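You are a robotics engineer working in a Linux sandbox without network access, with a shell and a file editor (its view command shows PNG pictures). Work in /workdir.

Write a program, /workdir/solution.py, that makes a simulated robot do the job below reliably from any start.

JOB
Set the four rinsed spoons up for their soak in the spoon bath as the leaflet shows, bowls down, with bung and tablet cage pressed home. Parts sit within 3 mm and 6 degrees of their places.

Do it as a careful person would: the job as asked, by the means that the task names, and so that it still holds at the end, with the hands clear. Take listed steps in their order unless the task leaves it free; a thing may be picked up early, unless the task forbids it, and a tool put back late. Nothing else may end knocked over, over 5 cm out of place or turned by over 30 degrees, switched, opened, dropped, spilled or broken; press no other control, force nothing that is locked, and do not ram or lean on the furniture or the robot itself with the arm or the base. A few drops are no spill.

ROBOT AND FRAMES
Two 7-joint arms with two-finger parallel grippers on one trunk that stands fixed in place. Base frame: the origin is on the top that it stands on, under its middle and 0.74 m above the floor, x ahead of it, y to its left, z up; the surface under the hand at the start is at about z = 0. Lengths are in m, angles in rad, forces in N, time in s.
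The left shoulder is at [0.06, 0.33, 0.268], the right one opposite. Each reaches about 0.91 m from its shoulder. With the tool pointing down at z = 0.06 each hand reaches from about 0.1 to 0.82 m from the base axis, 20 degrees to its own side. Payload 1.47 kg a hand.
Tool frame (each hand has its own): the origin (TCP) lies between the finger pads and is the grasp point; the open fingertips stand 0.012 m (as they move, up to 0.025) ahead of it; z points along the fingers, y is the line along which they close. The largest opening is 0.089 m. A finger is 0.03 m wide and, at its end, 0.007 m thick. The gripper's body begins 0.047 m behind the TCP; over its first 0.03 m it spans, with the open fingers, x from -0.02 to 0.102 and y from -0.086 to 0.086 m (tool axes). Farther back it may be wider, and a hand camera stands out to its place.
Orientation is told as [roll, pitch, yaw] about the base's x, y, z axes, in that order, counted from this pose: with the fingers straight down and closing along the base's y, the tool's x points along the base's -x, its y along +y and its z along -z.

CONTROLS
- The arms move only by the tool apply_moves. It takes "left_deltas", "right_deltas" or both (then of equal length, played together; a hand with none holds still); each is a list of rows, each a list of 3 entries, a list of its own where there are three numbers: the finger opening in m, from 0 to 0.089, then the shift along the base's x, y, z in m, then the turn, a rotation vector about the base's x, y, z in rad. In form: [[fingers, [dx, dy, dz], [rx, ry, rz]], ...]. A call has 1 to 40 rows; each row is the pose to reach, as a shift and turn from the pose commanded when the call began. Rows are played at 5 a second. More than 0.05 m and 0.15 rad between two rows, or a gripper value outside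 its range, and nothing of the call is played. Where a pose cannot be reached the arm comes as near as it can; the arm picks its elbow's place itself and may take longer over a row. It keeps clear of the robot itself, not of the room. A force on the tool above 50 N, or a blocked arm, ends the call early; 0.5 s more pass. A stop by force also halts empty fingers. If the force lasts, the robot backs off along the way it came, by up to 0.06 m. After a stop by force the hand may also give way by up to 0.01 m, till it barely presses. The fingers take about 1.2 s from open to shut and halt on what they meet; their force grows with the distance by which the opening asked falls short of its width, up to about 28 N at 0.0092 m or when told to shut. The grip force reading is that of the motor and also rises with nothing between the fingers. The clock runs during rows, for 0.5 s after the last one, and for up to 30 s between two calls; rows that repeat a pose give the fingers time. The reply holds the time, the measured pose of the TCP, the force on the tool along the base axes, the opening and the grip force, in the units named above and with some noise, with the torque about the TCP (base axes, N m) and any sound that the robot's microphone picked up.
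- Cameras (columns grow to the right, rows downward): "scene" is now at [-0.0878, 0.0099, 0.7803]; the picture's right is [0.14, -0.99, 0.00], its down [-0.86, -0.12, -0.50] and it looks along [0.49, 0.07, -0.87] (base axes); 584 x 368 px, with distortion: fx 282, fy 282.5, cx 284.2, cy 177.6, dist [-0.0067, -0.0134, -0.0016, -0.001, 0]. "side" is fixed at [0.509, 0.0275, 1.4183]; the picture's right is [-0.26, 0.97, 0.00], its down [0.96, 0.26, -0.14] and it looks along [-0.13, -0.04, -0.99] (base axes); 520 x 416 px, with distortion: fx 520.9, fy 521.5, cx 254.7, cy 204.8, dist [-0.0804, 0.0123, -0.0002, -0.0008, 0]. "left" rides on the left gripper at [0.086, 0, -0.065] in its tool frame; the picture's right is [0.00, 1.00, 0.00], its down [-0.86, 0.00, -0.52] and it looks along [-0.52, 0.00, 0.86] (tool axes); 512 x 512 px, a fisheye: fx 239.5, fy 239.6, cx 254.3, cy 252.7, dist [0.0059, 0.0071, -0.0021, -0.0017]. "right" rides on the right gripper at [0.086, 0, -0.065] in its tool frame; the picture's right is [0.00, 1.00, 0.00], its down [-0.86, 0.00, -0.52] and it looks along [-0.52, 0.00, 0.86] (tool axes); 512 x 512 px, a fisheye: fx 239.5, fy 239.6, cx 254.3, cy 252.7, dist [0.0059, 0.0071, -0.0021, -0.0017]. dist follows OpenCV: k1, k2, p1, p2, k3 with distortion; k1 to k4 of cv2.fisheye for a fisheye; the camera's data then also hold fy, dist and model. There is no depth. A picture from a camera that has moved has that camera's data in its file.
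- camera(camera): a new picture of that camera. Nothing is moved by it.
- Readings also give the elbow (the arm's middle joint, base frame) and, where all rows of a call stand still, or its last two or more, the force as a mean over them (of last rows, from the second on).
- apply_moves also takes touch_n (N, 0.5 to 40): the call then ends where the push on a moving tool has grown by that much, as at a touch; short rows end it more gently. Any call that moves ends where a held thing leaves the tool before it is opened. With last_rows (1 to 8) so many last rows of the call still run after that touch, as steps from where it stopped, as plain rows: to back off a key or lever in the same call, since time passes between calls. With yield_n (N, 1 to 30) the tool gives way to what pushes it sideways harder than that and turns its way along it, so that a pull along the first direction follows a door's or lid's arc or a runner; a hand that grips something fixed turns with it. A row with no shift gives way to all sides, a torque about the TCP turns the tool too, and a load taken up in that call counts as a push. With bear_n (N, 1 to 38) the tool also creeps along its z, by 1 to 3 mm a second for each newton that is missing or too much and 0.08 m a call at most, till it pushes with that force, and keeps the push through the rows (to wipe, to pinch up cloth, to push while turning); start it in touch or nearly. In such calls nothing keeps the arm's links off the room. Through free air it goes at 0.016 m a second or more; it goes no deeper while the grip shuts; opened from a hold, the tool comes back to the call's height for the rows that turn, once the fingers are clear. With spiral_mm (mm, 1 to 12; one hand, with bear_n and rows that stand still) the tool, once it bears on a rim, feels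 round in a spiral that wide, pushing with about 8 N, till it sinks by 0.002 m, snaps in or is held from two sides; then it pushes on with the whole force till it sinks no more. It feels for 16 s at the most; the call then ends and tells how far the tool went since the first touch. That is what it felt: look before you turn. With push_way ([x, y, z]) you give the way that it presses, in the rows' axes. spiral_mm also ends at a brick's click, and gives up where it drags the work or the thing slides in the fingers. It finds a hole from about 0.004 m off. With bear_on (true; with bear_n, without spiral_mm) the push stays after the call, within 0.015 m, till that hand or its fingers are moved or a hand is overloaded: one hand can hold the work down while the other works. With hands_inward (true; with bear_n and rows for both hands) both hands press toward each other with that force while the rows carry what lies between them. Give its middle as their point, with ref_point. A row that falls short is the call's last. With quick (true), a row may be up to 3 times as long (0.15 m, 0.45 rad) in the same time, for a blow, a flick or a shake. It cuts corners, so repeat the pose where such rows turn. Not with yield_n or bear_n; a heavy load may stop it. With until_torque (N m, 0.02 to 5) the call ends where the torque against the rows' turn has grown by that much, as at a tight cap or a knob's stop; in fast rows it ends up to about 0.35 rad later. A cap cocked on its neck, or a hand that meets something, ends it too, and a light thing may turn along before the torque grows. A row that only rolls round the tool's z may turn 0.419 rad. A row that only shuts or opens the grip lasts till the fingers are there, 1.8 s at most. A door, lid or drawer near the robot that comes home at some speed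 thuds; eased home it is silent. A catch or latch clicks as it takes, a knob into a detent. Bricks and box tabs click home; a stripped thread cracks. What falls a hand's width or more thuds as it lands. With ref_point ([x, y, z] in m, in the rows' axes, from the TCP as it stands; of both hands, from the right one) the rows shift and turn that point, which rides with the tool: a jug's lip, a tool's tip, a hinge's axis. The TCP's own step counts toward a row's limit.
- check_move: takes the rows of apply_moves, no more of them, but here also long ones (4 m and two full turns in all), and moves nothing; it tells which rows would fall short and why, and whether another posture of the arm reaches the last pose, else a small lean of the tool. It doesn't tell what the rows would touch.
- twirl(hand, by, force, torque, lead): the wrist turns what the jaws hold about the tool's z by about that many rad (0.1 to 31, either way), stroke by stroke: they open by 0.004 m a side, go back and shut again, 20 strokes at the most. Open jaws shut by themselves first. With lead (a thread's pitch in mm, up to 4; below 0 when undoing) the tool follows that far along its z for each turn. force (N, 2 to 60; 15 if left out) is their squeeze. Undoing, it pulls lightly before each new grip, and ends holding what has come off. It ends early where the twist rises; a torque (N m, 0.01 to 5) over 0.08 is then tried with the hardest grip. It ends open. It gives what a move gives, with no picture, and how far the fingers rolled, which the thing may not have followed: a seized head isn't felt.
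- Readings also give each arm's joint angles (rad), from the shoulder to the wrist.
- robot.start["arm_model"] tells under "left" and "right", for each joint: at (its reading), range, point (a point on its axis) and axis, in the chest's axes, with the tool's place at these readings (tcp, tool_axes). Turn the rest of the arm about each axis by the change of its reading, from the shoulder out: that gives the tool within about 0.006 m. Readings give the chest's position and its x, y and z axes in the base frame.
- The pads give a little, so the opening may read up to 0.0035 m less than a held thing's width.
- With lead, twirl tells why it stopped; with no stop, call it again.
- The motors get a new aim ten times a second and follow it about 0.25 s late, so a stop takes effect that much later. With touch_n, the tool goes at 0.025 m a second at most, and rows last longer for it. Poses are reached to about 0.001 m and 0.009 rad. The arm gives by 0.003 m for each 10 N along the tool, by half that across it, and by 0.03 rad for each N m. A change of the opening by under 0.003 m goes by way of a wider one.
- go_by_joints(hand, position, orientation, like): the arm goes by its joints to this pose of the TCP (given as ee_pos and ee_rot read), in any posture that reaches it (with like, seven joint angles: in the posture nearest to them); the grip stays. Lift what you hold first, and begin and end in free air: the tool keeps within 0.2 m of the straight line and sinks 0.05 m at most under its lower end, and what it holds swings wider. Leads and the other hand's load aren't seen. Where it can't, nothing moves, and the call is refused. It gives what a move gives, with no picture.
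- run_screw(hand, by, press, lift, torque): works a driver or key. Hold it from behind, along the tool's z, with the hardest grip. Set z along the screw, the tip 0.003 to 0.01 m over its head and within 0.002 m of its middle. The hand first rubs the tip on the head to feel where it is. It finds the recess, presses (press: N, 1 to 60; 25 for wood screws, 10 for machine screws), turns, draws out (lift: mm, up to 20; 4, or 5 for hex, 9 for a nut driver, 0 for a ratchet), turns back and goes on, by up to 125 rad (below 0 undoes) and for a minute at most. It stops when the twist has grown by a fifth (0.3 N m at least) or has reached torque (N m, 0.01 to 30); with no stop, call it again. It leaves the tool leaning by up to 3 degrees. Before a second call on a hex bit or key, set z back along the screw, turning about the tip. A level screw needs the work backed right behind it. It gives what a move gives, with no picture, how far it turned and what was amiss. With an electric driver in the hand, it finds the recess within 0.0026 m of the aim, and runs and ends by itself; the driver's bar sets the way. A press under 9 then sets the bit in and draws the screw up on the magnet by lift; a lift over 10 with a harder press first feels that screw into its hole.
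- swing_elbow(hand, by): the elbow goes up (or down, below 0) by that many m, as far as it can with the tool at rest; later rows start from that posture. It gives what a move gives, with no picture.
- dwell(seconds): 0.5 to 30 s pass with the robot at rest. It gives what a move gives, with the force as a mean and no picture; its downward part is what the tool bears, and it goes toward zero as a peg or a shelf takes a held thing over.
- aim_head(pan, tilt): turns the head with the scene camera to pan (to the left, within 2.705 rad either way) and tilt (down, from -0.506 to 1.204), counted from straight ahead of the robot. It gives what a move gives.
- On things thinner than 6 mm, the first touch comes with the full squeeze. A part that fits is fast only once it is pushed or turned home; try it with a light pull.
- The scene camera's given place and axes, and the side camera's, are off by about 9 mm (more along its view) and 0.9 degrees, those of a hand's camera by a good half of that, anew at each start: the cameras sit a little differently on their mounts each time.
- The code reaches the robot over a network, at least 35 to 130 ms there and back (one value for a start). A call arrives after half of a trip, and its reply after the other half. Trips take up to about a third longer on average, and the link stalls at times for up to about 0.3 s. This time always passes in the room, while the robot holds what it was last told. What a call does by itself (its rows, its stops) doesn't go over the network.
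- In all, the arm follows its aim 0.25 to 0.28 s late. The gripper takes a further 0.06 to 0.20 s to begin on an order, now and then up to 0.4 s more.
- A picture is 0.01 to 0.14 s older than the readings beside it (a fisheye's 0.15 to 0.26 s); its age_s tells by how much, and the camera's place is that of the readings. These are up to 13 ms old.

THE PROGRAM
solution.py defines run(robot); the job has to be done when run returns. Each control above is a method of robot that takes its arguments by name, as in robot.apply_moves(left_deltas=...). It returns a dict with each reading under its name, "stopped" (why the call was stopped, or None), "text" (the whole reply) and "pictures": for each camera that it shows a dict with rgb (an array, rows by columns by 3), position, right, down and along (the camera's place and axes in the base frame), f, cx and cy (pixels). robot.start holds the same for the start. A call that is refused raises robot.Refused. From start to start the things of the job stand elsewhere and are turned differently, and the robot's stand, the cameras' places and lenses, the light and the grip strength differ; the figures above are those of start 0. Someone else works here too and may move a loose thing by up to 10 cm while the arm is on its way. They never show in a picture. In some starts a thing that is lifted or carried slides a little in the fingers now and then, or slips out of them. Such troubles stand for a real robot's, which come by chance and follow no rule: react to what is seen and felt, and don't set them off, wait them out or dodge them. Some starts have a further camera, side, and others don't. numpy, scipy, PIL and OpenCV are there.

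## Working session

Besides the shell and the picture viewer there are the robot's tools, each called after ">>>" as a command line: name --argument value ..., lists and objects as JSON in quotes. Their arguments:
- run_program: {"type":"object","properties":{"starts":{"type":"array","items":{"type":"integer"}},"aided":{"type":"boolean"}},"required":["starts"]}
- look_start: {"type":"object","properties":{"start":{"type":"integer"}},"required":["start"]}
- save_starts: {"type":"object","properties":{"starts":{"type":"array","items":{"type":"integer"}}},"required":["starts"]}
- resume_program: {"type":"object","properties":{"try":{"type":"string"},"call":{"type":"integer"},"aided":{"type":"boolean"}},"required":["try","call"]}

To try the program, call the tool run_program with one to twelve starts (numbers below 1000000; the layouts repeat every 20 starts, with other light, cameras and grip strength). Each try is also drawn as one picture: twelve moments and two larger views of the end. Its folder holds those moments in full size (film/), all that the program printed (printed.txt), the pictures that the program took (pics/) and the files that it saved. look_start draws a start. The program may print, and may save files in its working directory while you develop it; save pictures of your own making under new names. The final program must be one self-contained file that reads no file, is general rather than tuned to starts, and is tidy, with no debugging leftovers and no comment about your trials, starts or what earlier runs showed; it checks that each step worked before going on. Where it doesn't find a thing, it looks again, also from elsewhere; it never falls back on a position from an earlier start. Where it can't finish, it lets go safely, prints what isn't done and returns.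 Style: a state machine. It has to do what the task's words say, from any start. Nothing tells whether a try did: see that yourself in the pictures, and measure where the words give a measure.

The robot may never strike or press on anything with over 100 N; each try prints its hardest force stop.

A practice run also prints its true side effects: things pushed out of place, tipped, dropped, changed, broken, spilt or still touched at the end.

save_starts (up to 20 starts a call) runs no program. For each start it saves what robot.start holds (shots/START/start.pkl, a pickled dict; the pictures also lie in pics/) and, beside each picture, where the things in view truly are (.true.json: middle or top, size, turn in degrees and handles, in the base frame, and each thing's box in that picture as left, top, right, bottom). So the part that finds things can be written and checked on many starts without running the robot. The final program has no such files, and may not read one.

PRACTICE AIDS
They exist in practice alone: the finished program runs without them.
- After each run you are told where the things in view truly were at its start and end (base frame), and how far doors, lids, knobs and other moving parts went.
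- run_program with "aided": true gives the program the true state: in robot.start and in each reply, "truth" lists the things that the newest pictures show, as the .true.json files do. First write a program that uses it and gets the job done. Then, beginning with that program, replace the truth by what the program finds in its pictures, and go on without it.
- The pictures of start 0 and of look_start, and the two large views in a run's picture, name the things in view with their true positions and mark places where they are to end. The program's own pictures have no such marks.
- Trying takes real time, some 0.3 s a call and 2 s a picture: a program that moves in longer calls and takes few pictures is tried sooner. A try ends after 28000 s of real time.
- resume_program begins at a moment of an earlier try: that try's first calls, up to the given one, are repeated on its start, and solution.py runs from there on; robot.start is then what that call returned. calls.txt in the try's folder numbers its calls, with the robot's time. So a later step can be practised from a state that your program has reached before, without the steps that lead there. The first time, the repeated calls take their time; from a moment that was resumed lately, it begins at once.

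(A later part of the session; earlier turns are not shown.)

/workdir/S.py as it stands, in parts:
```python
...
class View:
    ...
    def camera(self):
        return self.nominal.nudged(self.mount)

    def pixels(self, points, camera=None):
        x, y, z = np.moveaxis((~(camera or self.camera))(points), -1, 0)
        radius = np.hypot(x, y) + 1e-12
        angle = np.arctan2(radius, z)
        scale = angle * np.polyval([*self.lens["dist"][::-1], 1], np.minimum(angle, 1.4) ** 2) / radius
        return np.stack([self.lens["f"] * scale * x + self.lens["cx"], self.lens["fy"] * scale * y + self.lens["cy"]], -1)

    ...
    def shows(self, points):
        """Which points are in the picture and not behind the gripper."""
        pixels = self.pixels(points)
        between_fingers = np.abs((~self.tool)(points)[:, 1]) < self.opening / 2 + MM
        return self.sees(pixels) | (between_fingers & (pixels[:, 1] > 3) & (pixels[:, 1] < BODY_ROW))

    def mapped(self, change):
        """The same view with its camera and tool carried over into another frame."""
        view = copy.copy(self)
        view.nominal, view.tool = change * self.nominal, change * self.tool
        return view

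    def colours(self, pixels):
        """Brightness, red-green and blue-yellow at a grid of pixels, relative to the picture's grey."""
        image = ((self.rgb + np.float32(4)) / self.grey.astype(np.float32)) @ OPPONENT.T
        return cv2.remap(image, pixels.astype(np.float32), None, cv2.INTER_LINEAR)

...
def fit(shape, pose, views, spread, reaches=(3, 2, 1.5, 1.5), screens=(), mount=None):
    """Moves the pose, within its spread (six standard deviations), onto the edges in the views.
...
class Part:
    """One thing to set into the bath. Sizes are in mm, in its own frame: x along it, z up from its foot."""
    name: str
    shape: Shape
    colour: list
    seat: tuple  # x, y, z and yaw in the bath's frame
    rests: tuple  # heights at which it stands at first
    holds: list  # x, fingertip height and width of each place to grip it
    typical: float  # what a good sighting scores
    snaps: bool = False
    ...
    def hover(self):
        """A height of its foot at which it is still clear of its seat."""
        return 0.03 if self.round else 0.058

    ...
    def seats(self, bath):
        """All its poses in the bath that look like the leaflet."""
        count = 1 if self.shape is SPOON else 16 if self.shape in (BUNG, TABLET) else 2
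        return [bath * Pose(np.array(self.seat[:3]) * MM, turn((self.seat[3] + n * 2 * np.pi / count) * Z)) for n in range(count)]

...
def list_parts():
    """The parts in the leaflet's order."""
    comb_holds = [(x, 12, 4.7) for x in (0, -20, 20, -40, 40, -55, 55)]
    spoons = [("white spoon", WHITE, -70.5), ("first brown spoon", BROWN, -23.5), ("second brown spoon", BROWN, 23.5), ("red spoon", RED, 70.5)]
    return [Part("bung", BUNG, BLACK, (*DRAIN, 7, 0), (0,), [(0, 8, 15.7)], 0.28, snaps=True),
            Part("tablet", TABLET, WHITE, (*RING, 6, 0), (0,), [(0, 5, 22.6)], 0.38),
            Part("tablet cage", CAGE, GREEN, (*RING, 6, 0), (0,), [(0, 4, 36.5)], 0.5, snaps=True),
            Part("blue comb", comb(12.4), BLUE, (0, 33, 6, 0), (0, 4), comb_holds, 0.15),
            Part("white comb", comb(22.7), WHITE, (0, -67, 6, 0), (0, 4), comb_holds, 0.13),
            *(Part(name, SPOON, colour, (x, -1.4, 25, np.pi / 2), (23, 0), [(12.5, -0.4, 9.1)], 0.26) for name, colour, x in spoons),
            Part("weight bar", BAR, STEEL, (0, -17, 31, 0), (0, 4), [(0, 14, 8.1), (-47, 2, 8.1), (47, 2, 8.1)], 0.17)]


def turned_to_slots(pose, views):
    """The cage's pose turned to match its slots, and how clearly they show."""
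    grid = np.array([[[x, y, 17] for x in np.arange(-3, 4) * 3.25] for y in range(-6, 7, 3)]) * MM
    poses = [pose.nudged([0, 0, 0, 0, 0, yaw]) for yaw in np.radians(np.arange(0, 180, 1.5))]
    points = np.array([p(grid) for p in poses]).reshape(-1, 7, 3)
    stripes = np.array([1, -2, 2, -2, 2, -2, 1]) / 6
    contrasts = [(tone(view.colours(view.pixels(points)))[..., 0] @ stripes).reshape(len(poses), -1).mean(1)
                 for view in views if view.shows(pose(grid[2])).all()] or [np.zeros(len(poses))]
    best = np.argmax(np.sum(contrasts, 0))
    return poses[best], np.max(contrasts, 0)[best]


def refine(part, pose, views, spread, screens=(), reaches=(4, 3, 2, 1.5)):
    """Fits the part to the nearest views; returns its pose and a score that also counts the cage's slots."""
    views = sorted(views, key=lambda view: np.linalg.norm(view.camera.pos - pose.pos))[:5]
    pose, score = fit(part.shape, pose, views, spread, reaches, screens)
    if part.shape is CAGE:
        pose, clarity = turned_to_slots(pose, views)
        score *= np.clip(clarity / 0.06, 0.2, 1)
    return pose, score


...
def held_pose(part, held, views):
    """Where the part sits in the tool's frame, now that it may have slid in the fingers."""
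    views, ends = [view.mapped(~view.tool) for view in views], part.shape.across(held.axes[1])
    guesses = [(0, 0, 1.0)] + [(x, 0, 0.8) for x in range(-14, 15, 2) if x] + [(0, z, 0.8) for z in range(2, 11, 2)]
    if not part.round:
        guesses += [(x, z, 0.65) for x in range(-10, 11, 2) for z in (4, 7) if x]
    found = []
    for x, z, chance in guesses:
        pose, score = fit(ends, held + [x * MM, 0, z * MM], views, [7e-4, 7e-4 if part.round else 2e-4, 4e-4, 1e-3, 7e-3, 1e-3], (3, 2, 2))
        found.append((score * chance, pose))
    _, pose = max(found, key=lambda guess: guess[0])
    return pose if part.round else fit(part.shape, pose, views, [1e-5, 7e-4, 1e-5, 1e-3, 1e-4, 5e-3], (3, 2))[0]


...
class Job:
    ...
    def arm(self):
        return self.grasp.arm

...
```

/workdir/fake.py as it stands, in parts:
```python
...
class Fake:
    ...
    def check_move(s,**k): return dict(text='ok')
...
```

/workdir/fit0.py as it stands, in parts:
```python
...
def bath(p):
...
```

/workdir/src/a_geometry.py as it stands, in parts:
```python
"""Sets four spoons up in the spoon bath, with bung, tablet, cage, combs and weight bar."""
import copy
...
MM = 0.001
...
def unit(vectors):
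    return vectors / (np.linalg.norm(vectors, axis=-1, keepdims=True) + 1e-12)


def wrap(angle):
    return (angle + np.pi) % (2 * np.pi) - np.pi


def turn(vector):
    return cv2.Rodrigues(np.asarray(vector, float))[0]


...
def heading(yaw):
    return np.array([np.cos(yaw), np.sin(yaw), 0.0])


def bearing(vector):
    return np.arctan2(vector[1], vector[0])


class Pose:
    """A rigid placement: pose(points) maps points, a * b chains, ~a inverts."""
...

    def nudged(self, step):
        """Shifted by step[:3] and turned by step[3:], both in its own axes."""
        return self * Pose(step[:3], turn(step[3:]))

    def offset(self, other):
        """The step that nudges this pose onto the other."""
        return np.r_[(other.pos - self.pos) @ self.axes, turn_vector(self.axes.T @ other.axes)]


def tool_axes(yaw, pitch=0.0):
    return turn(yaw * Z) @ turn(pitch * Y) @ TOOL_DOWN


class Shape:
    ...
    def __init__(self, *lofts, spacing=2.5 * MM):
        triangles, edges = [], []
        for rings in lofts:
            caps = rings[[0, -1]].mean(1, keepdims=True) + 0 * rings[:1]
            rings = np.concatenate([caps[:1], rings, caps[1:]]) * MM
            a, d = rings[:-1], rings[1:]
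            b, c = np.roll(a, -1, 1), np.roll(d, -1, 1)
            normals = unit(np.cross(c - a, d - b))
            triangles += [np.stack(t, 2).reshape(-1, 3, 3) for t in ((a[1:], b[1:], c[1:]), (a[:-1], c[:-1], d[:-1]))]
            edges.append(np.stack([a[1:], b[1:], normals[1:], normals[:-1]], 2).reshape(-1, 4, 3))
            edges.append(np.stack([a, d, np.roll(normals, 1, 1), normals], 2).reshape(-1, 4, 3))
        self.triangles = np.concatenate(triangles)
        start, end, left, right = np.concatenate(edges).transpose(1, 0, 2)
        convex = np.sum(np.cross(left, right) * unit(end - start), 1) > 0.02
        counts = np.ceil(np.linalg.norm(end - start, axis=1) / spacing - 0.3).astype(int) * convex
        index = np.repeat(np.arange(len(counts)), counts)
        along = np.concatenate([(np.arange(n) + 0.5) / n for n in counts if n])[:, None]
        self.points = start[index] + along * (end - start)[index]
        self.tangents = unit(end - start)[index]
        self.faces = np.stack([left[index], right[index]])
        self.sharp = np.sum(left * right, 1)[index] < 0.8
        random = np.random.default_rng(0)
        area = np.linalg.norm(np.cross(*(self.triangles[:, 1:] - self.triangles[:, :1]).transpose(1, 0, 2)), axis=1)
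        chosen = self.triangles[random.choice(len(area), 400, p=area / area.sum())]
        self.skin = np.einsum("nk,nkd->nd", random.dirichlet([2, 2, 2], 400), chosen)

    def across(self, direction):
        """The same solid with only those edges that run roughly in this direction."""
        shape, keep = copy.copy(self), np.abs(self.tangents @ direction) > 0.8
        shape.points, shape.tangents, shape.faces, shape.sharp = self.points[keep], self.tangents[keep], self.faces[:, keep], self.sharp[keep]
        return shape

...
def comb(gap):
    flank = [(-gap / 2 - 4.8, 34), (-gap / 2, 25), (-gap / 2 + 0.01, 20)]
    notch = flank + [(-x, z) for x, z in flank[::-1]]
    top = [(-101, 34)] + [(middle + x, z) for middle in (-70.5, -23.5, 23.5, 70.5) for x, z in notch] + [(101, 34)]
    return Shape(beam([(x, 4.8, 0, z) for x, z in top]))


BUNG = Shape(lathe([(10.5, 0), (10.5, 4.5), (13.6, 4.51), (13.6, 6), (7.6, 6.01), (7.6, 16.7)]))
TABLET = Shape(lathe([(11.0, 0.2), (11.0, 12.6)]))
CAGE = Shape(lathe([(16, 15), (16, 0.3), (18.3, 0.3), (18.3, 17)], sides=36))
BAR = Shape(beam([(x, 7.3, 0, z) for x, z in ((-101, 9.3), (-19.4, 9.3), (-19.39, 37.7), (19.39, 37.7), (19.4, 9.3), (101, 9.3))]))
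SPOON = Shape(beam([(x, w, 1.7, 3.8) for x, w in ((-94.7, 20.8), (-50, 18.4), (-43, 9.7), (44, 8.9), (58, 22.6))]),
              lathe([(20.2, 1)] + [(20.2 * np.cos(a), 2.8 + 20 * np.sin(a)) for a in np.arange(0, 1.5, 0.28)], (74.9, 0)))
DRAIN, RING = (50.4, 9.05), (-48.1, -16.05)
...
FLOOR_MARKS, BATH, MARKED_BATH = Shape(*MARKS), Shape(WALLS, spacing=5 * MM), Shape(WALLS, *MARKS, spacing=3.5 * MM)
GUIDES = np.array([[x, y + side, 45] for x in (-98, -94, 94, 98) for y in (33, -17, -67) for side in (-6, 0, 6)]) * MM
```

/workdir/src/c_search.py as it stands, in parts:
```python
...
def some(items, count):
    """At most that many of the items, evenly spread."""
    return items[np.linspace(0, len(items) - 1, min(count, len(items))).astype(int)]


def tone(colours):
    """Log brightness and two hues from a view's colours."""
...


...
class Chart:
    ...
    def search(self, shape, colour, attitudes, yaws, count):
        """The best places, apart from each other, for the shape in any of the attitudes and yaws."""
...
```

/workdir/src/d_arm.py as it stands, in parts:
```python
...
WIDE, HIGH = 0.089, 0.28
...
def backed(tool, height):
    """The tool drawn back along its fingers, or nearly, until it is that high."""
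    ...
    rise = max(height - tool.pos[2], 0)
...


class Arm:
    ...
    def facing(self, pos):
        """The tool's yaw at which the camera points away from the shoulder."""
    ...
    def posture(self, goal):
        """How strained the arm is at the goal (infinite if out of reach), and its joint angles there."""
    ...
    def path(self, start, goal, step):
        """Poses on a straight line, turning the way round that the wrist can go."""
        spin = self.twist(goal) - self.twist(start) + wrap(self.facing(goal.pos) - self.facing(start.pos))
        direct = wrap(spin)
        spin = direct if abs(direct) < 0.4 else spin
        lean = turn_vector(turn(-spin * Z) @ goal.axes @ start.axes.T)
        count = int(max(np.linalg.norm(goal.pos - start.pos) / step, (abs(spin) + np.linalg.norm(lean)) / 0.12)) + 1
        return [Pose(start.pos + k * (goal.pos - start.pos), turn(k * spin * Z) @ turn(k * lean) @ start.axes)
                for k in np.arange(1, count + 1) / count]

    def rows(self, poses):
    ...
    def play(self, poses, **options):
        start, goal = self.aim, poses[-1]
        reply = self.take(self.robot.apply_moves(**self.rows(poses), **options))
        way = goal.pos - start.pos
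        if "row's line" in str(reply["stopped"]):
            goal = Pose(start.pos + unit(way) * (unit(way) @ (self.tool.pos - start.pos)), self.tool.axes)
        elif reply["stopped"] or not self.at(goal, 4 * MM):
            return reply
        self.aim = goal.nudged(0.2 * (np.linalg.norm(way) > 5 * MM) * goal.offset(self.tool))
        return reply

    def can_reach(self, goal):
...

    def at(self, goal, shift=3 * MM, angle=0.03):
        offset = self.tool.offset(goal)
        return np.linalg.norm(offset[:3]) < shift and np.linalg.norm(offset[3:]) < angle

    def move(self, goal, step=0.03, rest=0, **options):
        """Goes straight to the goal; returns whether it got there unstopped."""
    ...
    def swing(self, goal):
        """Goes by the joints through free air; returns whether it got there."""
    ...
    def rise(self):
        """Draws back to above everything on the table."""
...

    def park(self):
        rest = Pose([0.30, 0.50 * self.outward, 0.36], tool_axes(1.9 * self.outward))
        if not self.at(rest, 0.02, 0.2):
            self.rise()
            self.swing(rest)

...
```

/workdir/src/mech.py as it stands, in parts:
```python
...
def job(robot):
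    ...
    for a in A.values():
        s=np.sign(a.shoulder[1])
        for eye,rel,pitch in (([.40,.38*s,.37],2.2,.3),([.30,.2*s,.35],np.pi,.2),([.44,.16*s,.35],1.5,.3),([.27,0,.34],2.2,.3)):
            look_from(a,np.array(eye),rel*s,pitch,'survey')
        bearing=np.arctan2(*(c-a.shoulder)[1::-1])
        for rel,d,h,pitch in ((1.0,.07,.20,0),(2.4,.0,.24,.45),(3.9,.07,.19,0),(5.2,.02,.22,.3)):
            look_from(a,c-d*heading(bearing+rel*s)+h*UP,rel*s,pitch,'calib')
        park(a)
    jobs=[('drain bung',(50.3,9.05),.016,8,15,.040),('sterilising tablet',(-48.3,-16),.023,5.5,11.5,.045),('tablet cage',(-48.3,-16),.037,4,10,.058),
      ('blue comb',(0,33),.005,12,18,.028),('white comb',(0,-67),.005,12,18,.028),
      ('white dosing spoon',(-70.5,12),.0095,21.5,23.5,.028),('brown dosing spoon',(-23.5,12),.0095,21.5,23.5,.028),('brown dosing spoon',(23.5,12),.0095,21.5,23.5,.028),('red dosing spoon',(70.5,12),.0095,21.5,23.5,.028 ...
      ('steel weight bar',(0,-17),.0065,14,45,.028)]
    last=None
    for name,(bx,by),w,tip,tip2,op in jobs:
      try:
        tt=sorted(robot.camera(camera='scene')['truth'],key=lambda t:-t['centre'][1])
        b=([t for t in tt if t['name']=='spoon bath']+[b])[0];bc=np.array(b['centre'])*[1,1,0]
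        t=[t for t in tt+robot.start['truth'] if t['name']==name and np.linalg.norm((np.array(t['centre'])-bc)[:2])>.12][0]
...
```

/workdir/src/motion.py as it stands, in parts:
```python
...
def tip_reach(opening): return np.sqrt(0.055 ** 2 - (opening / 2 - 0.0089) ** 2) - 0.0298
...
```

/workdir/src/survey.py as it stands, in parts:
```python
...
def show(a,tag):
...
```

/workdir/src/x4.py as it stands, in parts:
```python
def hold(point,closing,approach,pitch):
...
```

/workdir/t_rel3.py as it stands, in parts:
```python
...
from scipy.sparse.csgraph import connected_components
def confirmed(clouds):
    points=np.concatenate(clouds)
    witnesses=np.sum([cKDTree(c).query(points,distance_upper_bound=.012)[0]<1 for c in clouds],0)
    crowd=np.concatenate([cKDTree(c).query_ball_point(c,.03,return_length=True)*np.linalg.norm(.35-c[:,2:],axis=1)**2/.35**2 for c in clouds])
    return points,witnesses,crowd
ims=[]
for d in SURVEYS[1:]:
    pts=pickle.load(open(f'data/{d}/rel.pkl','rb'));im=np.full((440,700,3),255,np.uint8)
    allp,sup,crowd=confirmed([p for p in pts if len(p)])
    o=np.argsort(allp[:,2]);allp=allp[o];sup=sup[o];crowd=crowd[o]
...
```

View /tmp/a.png

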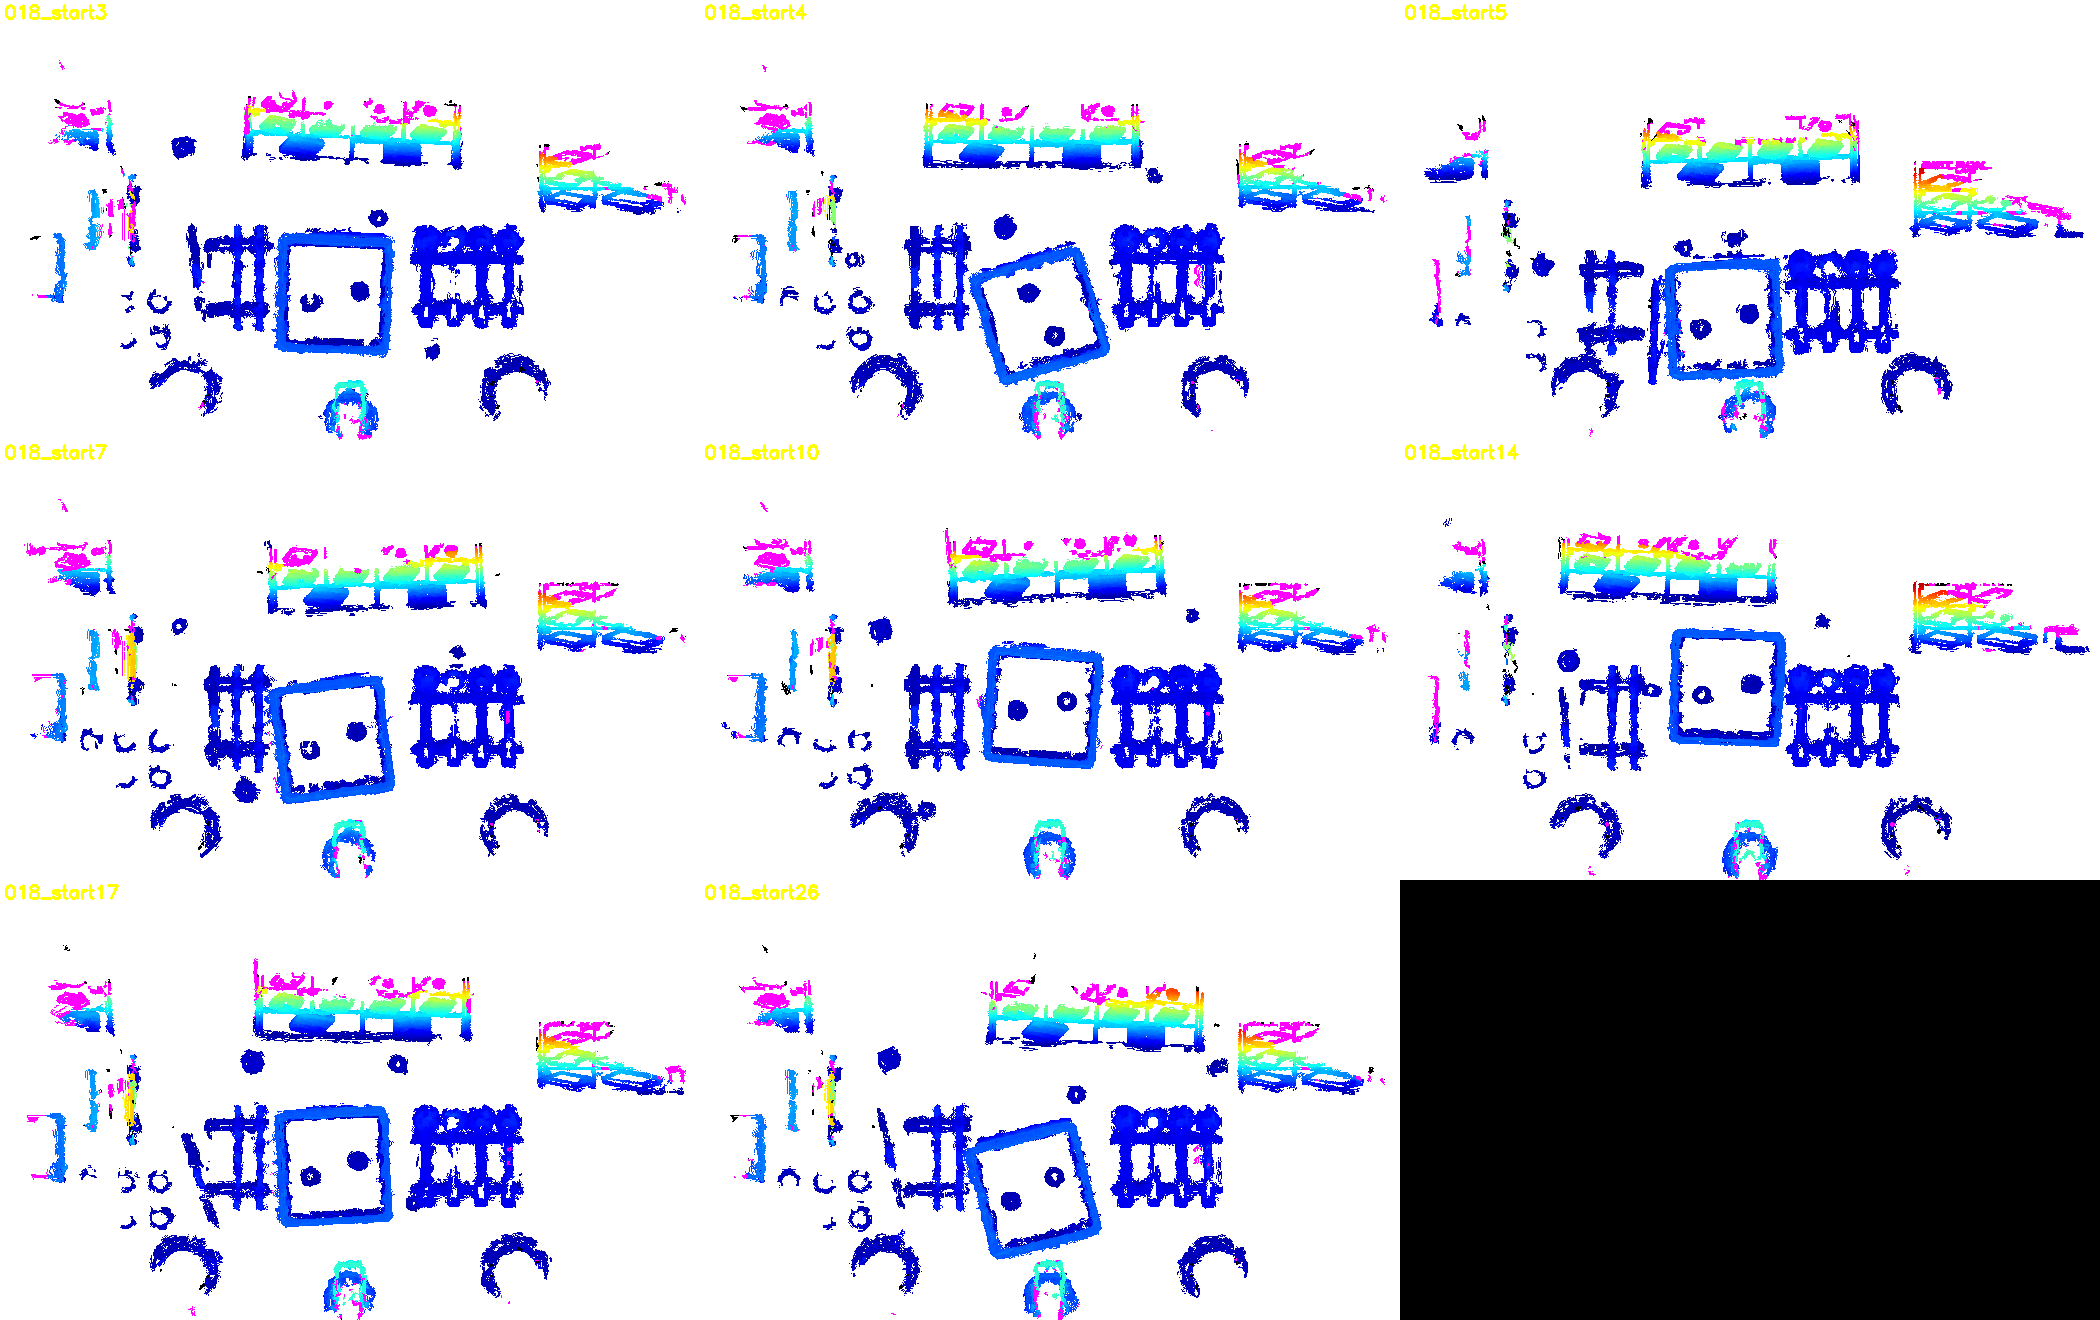

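```bash
cd /workdir; mkdir -p old4; cp src/*.py old4/; rm src/x?.py src/mech.py src/motion.py src/press.py src/survey.py
python3 - <<'E'
import re
def sub(f,a,b):
    s=open(f).read();assert s.count(a)==1,(f,a,s.count(a));open(f,'w').write(s.replace(a,b))
f='src/a_geometry.py'
sub(f,'''    def nudged(self, step):''','''    def back(self, distance):
        """Drawn back against its own z."""
        return self + -distance * self.axes[:, 2]

    def nudged(self, step):''')
sub(f,'''        self.skin = np.einsum("nk,nkd->nd", random.dirichlet([2, 2, 2], 400), chosen)
''','''        self.skin = np.einsum("nk,nkd->nd", random.dirichlet([2, 2, 2], 400), chosen)
        self.cloud = np.r_[self.points, self.skin]
''')
open(f,'a').write('''SPOON_RAILS = np.array([[x, y, 1] for x in (-68, -64, -60, 33, 37, 41) for y in range(-27, 28, 3)]) * MM
COMB_RAILS = np.array([[x, y, 10] for x in (-72, -67, -62, -58, 58, 62, 67, 72) for y in range(-20, 21, 4)]) * MM
FLOOR, HALF_LENGTH, HALF_BATH = 6 * MM, 101 * MM, 102.5 * MM
''')
f='src/c_search.py'
open(f,'a').write('''

def confirmed(clouds):
    """The stereo points that a second cloud bears out, and the others that lie in a large patch."""
    points = np.concatenate(clouds)
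    twice = np.sum([cKDTree(cloud).query(points, distance_upper_bound=12 * MM)[0] < 1 for cloud in clouds], 0) > 1
    patch = np.concatenate([cKDTree(cloud).query_ball_point(cloud, 0.03, return_length=True) for cloud in clouds])
    return points[twice], points[~twice & (patch * (1 - points[:, 2] / 0.35) ** 2 > 60)]
''')
f='src/d_arm.py'
sub(f,'''        direct = wrap(spin)
        spin = direct if abs(direct) < 0.4 else spin
''','''        spin = wrap(spin) if abs(wrap(spin)) < 0.4 else spin
        spin *= np.linalg.norm(start.offset(goal)[3:]) > 0.4
''')
sub(f,'''        elif reply["stopped"] or not self.at(goal, 4 * MM):
            return reply
        self.aim = goal.nudged(0.2 * (np.linalg.norm(way) > 5 * MM) * goal.offset(self.tool))
        return reply
''','''        elif reply["stopped"] or "out of reach" in reply["text"] or not self.at(goal, 10 * MM, 0.08):
            return reply
        lag = goal.offset(self.tool)
        excess = max(0, 1 - 1.5 * MM / (np.linalg.norm(lag[:3]) + 1e-9))
        self.aim = goal.nudged((0.2 * (np.linalg.norm(way) > 5 * MM) + 0.5 * excess) * lag)
        return reply
''')
sub(f,'''    def at(self, goal, shift''','''    def can_follow(self, stops):
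        """Whether the arm can go straight from stop to stop, from its present posture."""
        poses = [pose for a, b in zip([self.aim, *stops], stops) for pose in self.path(a, b, 0.04)]
        return "fall short" not in self.robot.check_move(**self.rows(some(np.array(poses), 40)))["text"]

    def at(self, goal, shift''')
sub(f,'''    def park(self):''','''    def straighten(self):
        """Points the tool down again, high over the arm's own half of the table."""
        place = np.array([0.36, 0.2 * self.outward, HIGH])
        return self.swing(Pose(place, tool_axes(self.facing(place))))

    def park(self):''')
E
cat > src/e_parts.py <<'E'


# ---------------------------------------------------------------- the parts

WHITE, BLACK = [(0.1, -0.04, -0.08), (1, 0.04, 0.08)], [(-3, -0.05, -0.05), (-0.7, 0.05, 0.06)]
GREEN, BLUE = [(-0.8, -0.8, -0.2), (0.1, -0.4, 0.05)], [(-1.5, -0.1, 0.2), (-0.2, 0.05, 0.9)]
BROWN, RED = [(-3, 0, -0.1), (-0.7, 0.15, 0.03)], [(-1, 0.6, -0.7), (0, 1.3, -0.3)]
STEEL = [(-0.6, -0.04, -0.05), (1, 0.04, 0.06)]
# How far a fit may move a part that stands level, and one that lies anyhow.
LEVEL, LOOSE = [4 * MM, 4 * MM, 0.7 * MM, 0.003, 0.003, 0.03], [4 * MM, 4 * MM, 4 * MM, 0.1, 0.06, 0.06]


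@dataclass(eq=False)
class Part:
    """One thing to set into the bath. Sizes are in mm, in its own frame: x along it, z up from its foot."""
    name: str
    shape: Shape
    colour: list
    seat: tuple  # x, y, z and yaw in the bath's frame
    rests: tuple  # heights at which it stands level: on the table, and in its rack or the bath
    holds: list  # x, fingertip height and width of each place to grip it when upright
    typical: float  # what a good sighting scores
    pinches: tuple = (0,)  # x of each place to grip it when it has fallen over
    snaps: bool = False
    pose: Pose = None
    known: bool = False
    level: bool = True
    seated: bool = False
    tries: int = 0
    misses: int = 0
    failed: list = field(default_factory=list)  # grasps that did not come off
    doubts: list = field(default_factory=list)  # poses at which it proved not to lie

    @property
    def round(self):
        return self.shape in (BUNG, TABLET, CAGE)

    @property
    def spans_bath(self):
        return not self.round and self.shape is not SPOON

    @property
    def hover(self):
        """A height of its foot at which it is still clear of its seat."""
        return 0.03 if self.round else 0.058

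    def seats(self, bath):
        """All its poses in the bath that look like the leaflet."""
        count = 1 if self.shape is SPOON else 16 if self.shape in (BUNG, TABLET) else 2
        return [bath * Pose(np.array(self.seat[:3]) * MM, turn((self.seat[3] + n * 2 * np.pi / count) * Z)) for n in range(count)]

    def nearest_seat(self, bath):
        return min(self.seats(bath), key=lambda seat: np.linalg.norm(seat.offset(self.pose)[3:]))

    def lies(self):
        """The ways it may lie, in groups: attitudes, yaws, whether it is level then, and how likely that is."""
        yaws = np.radians(np.arange(0, 360, 20 if self.round else 2.5))
        yield [Pose(height * MM * Z) for height in self.rests], yaws[:1 if self.round else 72 if self.spans_bath else 144], True, 1.0
        if not self.known:
            return
        if self.round:
            rolls = {BUNG: (35, 75, 119, 150, 180), TABLET: (30, 60, 90), CAGE: (30, 60, 90, 135, 180)}[self.shape]
            ends = [(height, height) for height in (0, 6, 14, 24, 36)]
        else:
            rolls = (0, 50, 90, 135) if self.spans_bath else (0, 60, -60, 180)
            ends = list(itertools.product((0, 13, 26, 39, 52), repeat=2))
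        for roll in rolls:
            poses = [Pose(axes=turn((a - b) / 190 * Y) @ turn(np.radians(roll) * X)) for a, b in ends]
            rolled = self.shape.points @ turn(np.radians(roll) * X)[2]
            yield [pose + ((a + b) / 2 * MM - rolled.min()) * Z for pose, (a, b) in zip(poses, ends)], yaws, False, 0.9 if roll in (0, 90, 119, 180) else 0.75


def list_parts():
    """The parts in the leaflet's order."""
    combs = [("blue comb", 12.4, BLUE, 33, 0.15), ("white comb", 22.7, WHITE, -67, 0.13)]
    spoons = [("white spoon", WHITE, -70.5), ("first brown spoon", BROWN, -23.5), ("second brown spoon", BROWN, 23.5), ("red spoon", RED, 70.5)]
    return [Part("bung", BUNG, BLACK, (*DRAIN, 7, 0), (0, 6), [(x, 8, 15.7) for x in (0, -7, 7)], 0.28, snaps=True),
            Part("tablet", TABLET, WHITE, (*RING, 6, 0), (0, 6), [(x, 5, 22.6) for x in (0, -7, 7)], 0.38),
            Part("tablet cage", CAGE, GREEN, (*RING, 6, 0), (0, 6), [(x, 4, 36.5) for x in (0, -7, 7)], 0.5, snaps=True),
            *(Part(name, comb(gap), colour, (0, y, 6, 0), (0, 4), [(x, 12, 4.7) for x in (0, -20, 20, -40, 40, -55, 55)], typical, (0, -47, 47, -90, 90))
              for name, gap, colour, y, typical in combs),
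            *(Part(name, SPOON, colour, (x, -1.4, 25, np.pi / 2), (0, 23), [(12.5, -0.4, 9.1)], 0.26, (12, -10, -28, 30, -65, 75))
              for name, colour, x in spoons),
            Part("weight bar", BAR, STEEL, (0, -17, 31, 0), (0, 4), [(0, 14, 8.1), (-47, 2, 8.1), (47, 2, 8.1)], 0.17, (0, -38, 38, -55, 55, -80, 80))]


def turned_to_slots(pose, views):
    """The cage's pose turned to match its slots, and how clearly they show."""
    grid = np.array([[[x, y, 17] for x in np.arange(-3, 4) * 3.25] for y in range(-6, 7, 3)]) * MM
    poses = [pose.nudged([0, 0, 0, 0, 0, yaw]) for yaw in np.radians(np.arange(0, 180, 1.5))]
    points = np.array([p(grid) for p in poses]).reshape(-1, 7, 3)
    stripes = np.array([1, -2, 2, -2, 2, -2, 1]) / 6
    contrasts = [(tone(view.colours(view.pixels(points)))[..., 0] @ stripes).reshape(len(poses), -1).mean(1)
                 for view in views if view.shows(pose(grid[2])).all()] or [np.zeros(len(poses))]
    best = np.argmax(np.sum(contrasts, 0))
    return poses[best], np.max(contrasts, 0)[best]


def refine(part, pose, views, spread, screens=(), reaches=(7, 4, 2.5, 1.5)):
    """Fits the part to the nearest views; returns its pose and a score that also counts the cage's slots."""
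    views = sorted(views, key=lambda view: np.linalg.norm(view.camera.pos - pose.pos))[:6]
    pose, score = fit(part.shape, pose, views, spread, reaches, screens)
    if part.shape is CAGE and pose.axes[2, 2] > 0.97:
        pose, clarity = turned_to_slots(pose, views)
        score *= np.clip(clarity / 0.06, 0.2, 1)
    return pose, score


def sightings(part, chart, views, chance_of):
    """Yields (quality, pose, whether level) for places where the part may lie; a true one has a quality near 1."""
    for attitudes, yaws, level, chance in part.lies():
        places = [place for place in chart.search(part.shape, part.colour, attitudes, yaws, 40) if chance_of(place[0]) > 0.3]
        for pose, agreement in places[:6 if level else 4]:
            pose, score = refine(part, pose, views, [4 * MM, 4 * MM, 2 * MM, *LEVEL[3:]] if level else LOOSE, reaches=(4, 3, 2, 1.5))
            if level:
                height = min(part.rests, key=lambda rest: abs(rest * MM - pose.pos[2]))
                pose = Pose([*pose.pos[:2], height * MM], turn(bearing(pose.axes[:, 0]) * Z))
            yield score * agreement / part.typical * chance * chance_of(pose), pose, level


def held_pose(part, held, views):
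    """Where the part sits in the tool's frame, now that it may have slid in the fingers."""
    views, ends = [view.mapped(~view.tool) for view in views], part.shape.across(held.axes[1])
    guesses = [(0, 0, 1.0)] + [(x, 0, 0.8) for x in range(-14, 15, 2) if x] + [(0, z, 0.65 if part.spans_bath else 0.8) for z in range(2, 11, 2)]
    if not part.round:
        guesses += [(x, z, 0.6) for x in range(-10, 11, 2) for z in (4, 7) if x]
    found = []
    for x, z, chance in guesses:
        pose, score = fit(ends, held + [x * MM, 0, z * MM], views, [7e-4, 7e-4 if part.round else 2e-4, 4e-4, 1e-3, 7e-3, 1e-3], (3, 2, 2))
        found.append((score * chance, pose))
    _, pose = max(found, key=lambda guess: guess[0])
    return pose if part.round else fit(part.shape, pose, views, [1e-5, 7e-4, 1e-5, 1e-3, 1e-4, 5e-3], (3, 2))[0]
E
cat > src/f_plan.py <<'E'


# ---------------------------------------------------------------- planning

MEETING = np.array([0.38, 0.0, 0.30])
DETOUR = 7  # what it costs to set a part down on the way and grip it anew
PITCHES = (0, 0.2, -0.2, 0.4, -0.38, -0.55, 0.6, 0.9)


def posts(points):
    """The highest point over each small patch of the table, with a post of points under it."""
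    points = points[np.argsort(-points[:, 2])]
    tops = points[np.unique((points[:, :2] / (4 * MM)).round(), axis=0, return_index=True)[1]]
    return np.concatenate([tops[tops[:, 2] > drop] - drop * Z for drop in np.arange(0, 0.5, 0.02)])


def robot_posts(arms):
    """Points on the head's mast and on the columns that carry the arms."""
    circle = np.array([heading(angle) for angle in np.arange(0, 2 * np.pi, 0.15)])
    rings = [0.058 * circle + 0.45 * Z, 0.035 * circle + [0.043, 0, 0.45]]
    rings += [radius * circle + [*arm.shoulder[:2], top] for arm in arms for radius, top in ((0.062, 0.33), (0.071, 0.015))]
    return posts(np.concatenate(rings))


def gripper_prisms(opening):
    """The gripper and the way it came: (x from, x to, half width, front, margin) in the tool's frame."""
    fingers = [(-0.015, 0.015, opening / 2 + out * MM, tip_reach(opening) - up * MM, 0)
               for up, out in ((0, 8), (15, 11), (35, 17), (45, 33))]
    return np.array(fingers + [(-0.02, 0.102, 0.086, -0.047, 4 * MM), (-0.048, 0.048, 0.048, -0.077, 6 * MM)], np.float32)


def gripper_points(opening):
    """Points on the gripper, in the tool's frame."""
    return np.array([point for low, high, half, front, _ in gripper_prisms(opening) for point in
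                     itertools.product(np.linspace(low, high, 7), np.linspace(-half, half, 7), front - np.arange(0, 0.07, 0.015))])


def clearance(tool, opening, obstacles):
    """The gap between the gripper and the nearest obstacle point, below 0 where they overlap."""
    x, y, z = (~tool)(obstacles).astype(np.float32).T
    near = (np.abs(x - 0.03) < 0.12) & (np.abs(y) < 0.125) & (z < 0.065)
    x, y, z = x[near], np.abs(y[near]), z[near]
    return min(np.max([low - x, x - high, y - half, z - front], 0).min(initial=0.04) - margin
               for low, high, half, front, margin in gripper_prisms(opening))


def lowest(tool, opening):
    """The height of the gripper's lowest corner."""
    low, high, half, front, margin = gripper_prisms(opening).T
    x, y, z = tool.axes[2]
    return tool.pos[2] + np.min(np.minimum(x * low, x * high) - abs(y) * half + z * front - margin)


def crowding(gap):
    """What it costs to work with so small a gap."""
    return 3 * max(0, 1 - gap / (7 * MM)) ** 2 + max(0, 1 - gap / (20 * MM))


def cheapest(options, *extras, limit=25):
    """Yields the (cost, item) options, the cheapest first; each extra cost of an item is worked out only when needed."""
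    queue = [(cost, number, 0, item) for number, (cost, item) in enumerate(options)]
    heapq.heapify(queue)
    while queue and queue[0][0] < limit:
        cost, number, stage, item = heapq.heappop(queue)
        if stage == len(extras):
            yield cost, item
        else:
            heapq.heappush(queue, (cost + extras[stage](item), number, stage + 1, item))


def first(options, count):
    return list(itertools.islice(options, count))


def around(points, centre, radius=0.28):
    return points[np.linalg.norm(points[:, :2] - centre[:2], axis=1) < radius]


@dataclass(eq=False)
class Grasp:
    hold: Pose  # the tool in the part's frame
    width: float
    opening: float
    cost: float
    upright: bool = True
    arm: Arm = None


def upright_grasps(part, first_yaw=0.0):
    """The grasps from above in which the part can go into the bath."""
    yaws = first_yaw + np.arange(24) * np.pi / 12 if part.round else [0, np.pi]
    for (x, tips, width), yaw, pitch, gap in itertools.product(part.holds, yaws, PITCHES, (9, 5)):
        axes = tool_axes(yaw, pitch)
        raised = 0 if part.shape is SPOON else max(0, 15 * abs(np.sin(pitch)) + 1.5 - tips)
        tip = x * (heading(yaw) if part.round else X) + (tips + raised) * Z
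        cost = 3 * abs(pitch) + 0.2 * abs(x) if part.round else 5 * abs(pitch) + 0.012 * abs(x - part.holds[0][0])
        cost += 0.3 * raised + 0.1 * (9 - gap) + 2 * (tips < part.holds[0][1])
        yield Grasp(Pose(tip * MM, axes).back(tip_reach(width * MM)), width * MM, (width + 2 * gap) * MM, cost)


def pinch_grasps(part, floor):
    """Grasps from above on a part that lies anyhow, to set it down the right way up or to hand it over."""
    axis, points = part.pose.axes[:, 2 if part.round else 0], part.pose(part.shape.cloud)
    yaws = bearing(axis) + np.arange(0, 6.2, np.pi / 8 if abs(axis[2]) > 0.95 else np.pi)
    for x, yaw in itertools.product(part.pinches, yaws):
        frame = Pose(part.pose([x * MM, 0, part.shape.skin[:, 2].mean()]), turn(yaw * Z))
        section = (~frame)(points)
        section = section[np.abs(section[:, 0]) < 13 * MM]
        sides = [section[side * section[:, 1] > (side * section[:, 1]).max() - MM].mean(0) for side in (1, -1)]
        width = np.ptp(section[:, 1])
        contact = frame(np.mean(sides, 0) * [part.round, 1, 1] - abs(sides[0][2] - sides[1][2]) / 2 * Z)
        for pitch, gap, shift in itertools.product(PITCHES, (9 * MM, 5 * MM), (0, -7 * MM, 7 * MM)):
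            tool = Pose(contact, tool_axes(yaw, pitch)).nudged([shift, 0, 8 * MM - tip_reach(width), 0, 0, 0])
            raised = max(0, floor - lowest(tool, width))
            if raised * np.cos(pitch) < 6.2 * MM:
                cost = DETOUR + abs(pitch) + 0.1 * (9 + (raised + 2 * abs(shift) - gap) / MM) + 0.01 * abs(x)
                yield Grasp(~part.pose * (tool + raised * Z), width, width + 2 * gap, cost, upright=False)


def resting_pitch(part, held):
    """The tool's pitch at which the held part is most nearly upright or level, and what the table leaves wanting."""
    axis = held.axes[:, 2] if part.round else np.cross(Y, held.axes[:, 0]) * np.sign(held.axes[0, 0])
    pitch = wrap(np.arctan2(axis[0], -axis[2]) - 0.3) + 0.3
    return np.clip(pitch, -0.45, 1.05), max(0, abs(pitch - 0.3) - 0.75)


def takings(part, hold, width):
    """The upright grasps that another hand has room for beside this hold, the cheapest first."""
    if part.round or np.abs(hold.axes[:, 1]).max() < 0.96:
        return []
    giver = hold(gripper_points(width + 0.02))
    return cheapest(((grasp.cost, grasp) for grasp in upright_grasps(part)),
                    lambda grasp: crowding(clearance(grasp.hold, grasp.opening, giver) / 2 - 3 * MM), limit=DETOUR)


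def meetings(hands, obstacles):
    """Poses of a part in the air at which the (arm, hold) pairs can both grip it, the easiest first."""
    options = []
    for yaw, pitch, roll in itertools.product(np.arange(12) * np.pi / 6, (0, 0.6, -0.6), np.arange(12) * np.pi / 6):
        pose = Pose(axes=turn(yaw * Z) @ turn(pitch * Y) @ turn(roll * X))
        pose += MEETING - pose(np.mean([hold.pos for _, hold in hands], 0))
        options.append((sum(2 + (pose * hold).axes[:, 2] @ [-0.4, 1.5 * arm.outward, 0.8] for arm, hold in hands), pose))
    return cheapest(options, lambda pose: sum(crowding(clearance(pose * hold, WIDE, obstacles) - 0.015) for _, hold in hands),
                    lambda pose: sum(arm.posture(pose * hold)[0] for arm, hold in hands), limit=8)


def routes(arm, goal, obstacles, load):
    """Lists of stops that lead the tool and the points of its load over the obstacles, the best first."""
    obstacles = np.where(obstacles[:, 2:] > 0.08, obstacles * [1, 1, 1.35], obstacles)
    tree, start, options = cKDTree(obstacles), arm.aim, []
    open_place = np.array([max(0.34, min(start.pos[0], goal.pos[0])), (start.pos[1] + goal.pos[1]) / 2])
    for extra, detour in itertools.product((0, 0.04, 0.08, 0.12, 0.16, 0.2, 0.24, -0.09), (False, True)):
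        height = min(max(min(start.pos[2], 0.22), goal.pos[2]) + extra, 0.36)
        stops = [backed(start, height), backed(goal, height)]
        if detour:
            stops[1:1] = [Pose([*open_place, max(height, stop.pos[2])], stop.axes) for stop in stops]
        options.append((3 * abs(extra) + 0.3 * detour, stops))

    def risk(stops):
        poses = [pose for a, b in zip(stops, stops[1:]) for pose in arm.path(a, b, 0.025)]
        costs = [crowding(min(clearance(pose, arm.width, obstacles), tree.query(pose(load), distance_upper_bound=0.04)[0].min()) - 6 * MM)
                 for pose in poses]
        return 0.5 * np.max(costs) + 2 * np.mean(costs)

    best = None
    for cost, stops in cheapest(options, risk, limit=np.inf):
        best = cost if best is None else best
        if cost < best + 3:
            yield [*stops, goal]
E
```

```text
(no output)
```

```bash
cd /workdir; python3 - <<'E'
def sub(f,a,b):
    s=open(f).read();assert s.count(a)==1,(f,a,s.count(a));open(f,'w').write(s.replace(a,b))
f='src/e_parts.py'
sub(f,'''    def lies(self):''','''    def trust(self, pose):
        """Falls with each time that it was not found to lie like this."""
        return 0.6 ** sum(np.linalg.norm(pose(self.shape.middle) - doubt(self.shape.middle)) < 12 * MM
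                          and pose.axes[:, 2] @ doubt.axes[:, 2] > 0.9 for doubt in self.doubts)

    def settled(self, pose, level=False):
        """The pose kept out of the table and made exactly level if it nearly is, and whether it is."""
        height = min(self.rests, key=lambda rest: abs(rest * MM - pose.pos[2])) * MM
        if level or abs(pose.pos[2] - height) < 3 * MM and pose.axes[2, 2] > 0.99 and (self.round or abs(pose.axes[2, 0]) < 0.03):
            return Pose([*pose.pos[:2], height], turn(bearing(pose.axes[:, 0]) * Z)), True
        return pose + max(0, -pose(self.shape.points)[:, 2].min()) * Z, False

    def lies(self):''')
sub(f,'''            if level:
                height = min(part.rests, key=lambda rest: abs(rest * MM - pose.pos[2]))
                pose = Pose([*pose.pos[:2], height * MM], turn(bearing(pose.axes[:, 0]) * Z))
            yield score * agreement / part.typical * chance * chance_of(pose), pose, level
''','''            yield score * agreement / part.typical * chance * chance_of(pose) * part.trust(pose), *part.settled(pose, level)
''')
sub('src/a_geometry.py','''        self.cloud = np.r_[self.points, self.skin]
''','''        self.cloud, self.middle = np.r_[self.points, self.skin], (self.points.min(0) + self.points.max(0)) / 2
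''')
f='src/f_plan.py'
sub(f,'MEETING = np.array([0.38, 0.0, 0.30])','MEETING = np.array([0.36, 0.0, 0.33])')
sub(f,'''    axis, points = part.pose.axes[:, 2 if part.round else 0], part.pose(part.shape.cloud)
''','''    axis, points = part.pose.axes[:, 2 if part.round else 0], part.pose(part.shape.cloud)
    floor = max(floor - MM, points[:, 2].min() - 3 * MM)
''')
sub(f,'part.pose([x * MM, 0, part.shape.skin[:, 2].mean()])','part.pose(part.shape.middle + x * MM * X)')
sub(f,'''def resting_pitch(''','''def followed(grasp, part, pose, floor):
    """The grasp carried over to a newly measured pose of the part."""
    if grasp.upright:
        return replace(grasp, hold=Pose(axes=pose.axes.T @ part.pose.axes) * grasp.hold) if part.round else grasp
    tool = part.pose * grasp.hold + (pose(part.shape.middle) - part.pose(part.shape.middle))
    return min((replace(other, arm=grasp.arm) for other in pinch_grasps(replace(part, pose=pose), floor)), default=grasp, key=lambda other:
               unlikeness(tool, pose * other.hold) + 30 * abs(other.opening - other.width - grasp.opening + grasp.width))


def unlikeness(pose, other):
    return np.linalg.norm(pose.offset(other) * [30, 30, 30, 1, 1, 1])


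def squared(held, width):
    """The held pose of a long part, with its flanks turned flat against the pads."""
    axis = max([*held.axes.T, *-held.axes.T], key=lambda axis: axis[1])
    pivot = Pose((tip_reach(width) - 4 * MM) * Z)
    return pivot * Pose(axes=turn(np.cross(axis, Y))) * ~pivot * held if axis[1] > 0.94 else held


def resting_pitch(''')
sub(f,'np.abs(hold.axes[:, 1]).max() < 0.96','np.abs(hold.axes[:, 1]).max() < 0.94')
s=open(f).read();a=s.index('def meetings');b=s.index('def routes')
open(f,'w').write(s[:a]+'''def meetings(part, giving, taking, obstacles):
    """Poses of the part in the air at which two arms can both grip it, the easiest first."""
    options, grasps = [], (giving, taking)
    offered = np.r_[part.shape.points, giving.hold(gripper_points(giving.width))]
    for yaw, pitch, roll in itertools.product(np.arange(12) * np.pi / 6, (0, 0.6, -0.6), np.arange(12) * np.pi / 6):
        pose = Pose(axes=turn(yaw * Z) @ turn(pitch * Y) @ turn(roll * X))
        pose += MEETING - pose((giving.hold.pos + taking.hold.pos) / 2)
        options.append((sum(2 + (pose * grasp.hold).axes[:, 2] @ [-0.4, 1.5 * grasp.arm.outward, 0.8] for grasp in grasps), pose))

    def risk(pose):
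        way = [(pose * taking.hold).back(STANDBY) + aside * taking.arm.outward * Y for aside in np.linspace(0, ASIDE, 5)]
        return crowding(min(*(clearance(tool, taking.opening, pose(offered)) for tool in way),
                            *(clearance(pose * grasp.hold, WIDE, obstacles) for grasp in grasps)) - 0.012)

    return cheapest(options, risk, lambda pose: sum(grasp.arm.posture(pose * grasp.hold)[0] for grasp in grasps), limit=9)


'''+s[b:])
sub(f,'DETOUR = 7','STANDBY, ASIDE = 0.11, 0.14  # how far back from its grasp a hand waits, and how far aside it makes way\nDETOUR = 7')
f='src/d_arm.py'
sub(f,'''        place = np.array([0.36, 0.2 * self.outward, HIGH])''','''        place = np.array([0.36, 0.15 * self.outward, 0.34])''')
sub(f,'''    def park(self):''','''    def park(self, aside=0.0):''')
sub(f,'''            self.rise()
            self.swing(rest)''','''            if aside:
                self.move(self.aim + aside * self.outward * Y)
            self.rise()
            self.swing(rest)''')
E
cat > src/g_job.py <<'E'


# ---------------------------------------------------------------- the table

TABLE = np.array([0.02, -0.56]), np.array([0.74, 0.56])
MIDDLE = np.array([0.36, 0.0, 0.0])
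RELEASE_GAP = 9 * MM


class Table:
    """What is known about the bath, the parts and whatever else stands about."""

    def __init__(self):
        self.parts = list_parts()
        self.bath, self.clutter = None, np.zeros((0, 3))

    def waiting(self):
        return [part for part in self.parts if not part.seated]

    def in_bath(self, pose):
        return np.abs((~self.bath)(pose.pos)[:2]).max() < 0.11

    def floor(self, pose):
        return FLOOR * self.in_bath(pose)

    def obstacles(self, part):
        """Points on everything but the part and what it is to cover."""
        others = [other.pose(other.shape.cloud) for other in self.parts
                  if other.pose and other is not part and not (other.seated and other.seat == part.seat)]
        return np.concatenate([self.clutter, self.bath(BATH.points), self.bath(GUIDES), *others])

    def screens(self, part):
        """The other parts in the bath, which may hide something."""
        return [(other.shape, other.pose) for other in self.parts if other.pose and other is not part and self.in_bath(other.pose)]

    def chance(self, part, pose):
        """How well it goes with the rest of the table that the part should lie like this."""
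        middle = pose(part.shape.middle)
        if any(np.linalg.norm(other.pose(other.shape.middle) - middle) < 9 * MM for other in self.parts if other.pose and other is not part):
            return 0.0
        if not part.known:
            return float(not self.in_bath(pose))
        points = (~self.bath * pose)(part.shape.points)
        outset = np.abs(points[points[:, 2] < 0.042, :2]).max(1) - HALF_BATH
        through_wall = (outset < -4 * MM).any() and (outset > 8 * MM).any()
        ring = (around(self.clutter, middle, 0.028) - middle)[:, :2]
        old_thing = part.round and len(ring) > 8 and np.linalg.norm(ring, axis=1).min() > 0.01 and np.linalg.norm(unit(ring).mean(0)) < 0.75
        return 0.0 if through_wall else 0.4 if old_thing else 1.0

    def sighting(self, part, chart, views):
        """The quality, the pose and the levelness of the best match for the part."""
        return max(sightings(part, chart, views, lambda pose: self.chance(part, pose)), key=lambda found: found[0], default=(0, None, True))

    def beside(self, part, points):
        """Which of the points lie over the part or the rack round it."""
        return cKDTree(part.pose(part.shape.skin)[:, :2]).query(points[:, :2])[0] < (12 if part.round else 27) * MM

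    def enter(self, part, pose, level):
        """Notes where a part lies; the first time, its rack's rails take its place in the clutter."""
        part.pose, part.level = pose, level
        if not part.known:
            part.known = True
            self.clutter = self.clutter[~self.beside(part, self.clutter) | (self.clutter[:, 2] > 0.068)]
        if part.tries < 2 and level and pose.pos[2] > 0 and not part.round:
            self.rails.append(pose(SPOON_RAILS if part.shape is SPOON else COMB_RAILS))
E
echo
```

```text
(no output)
```

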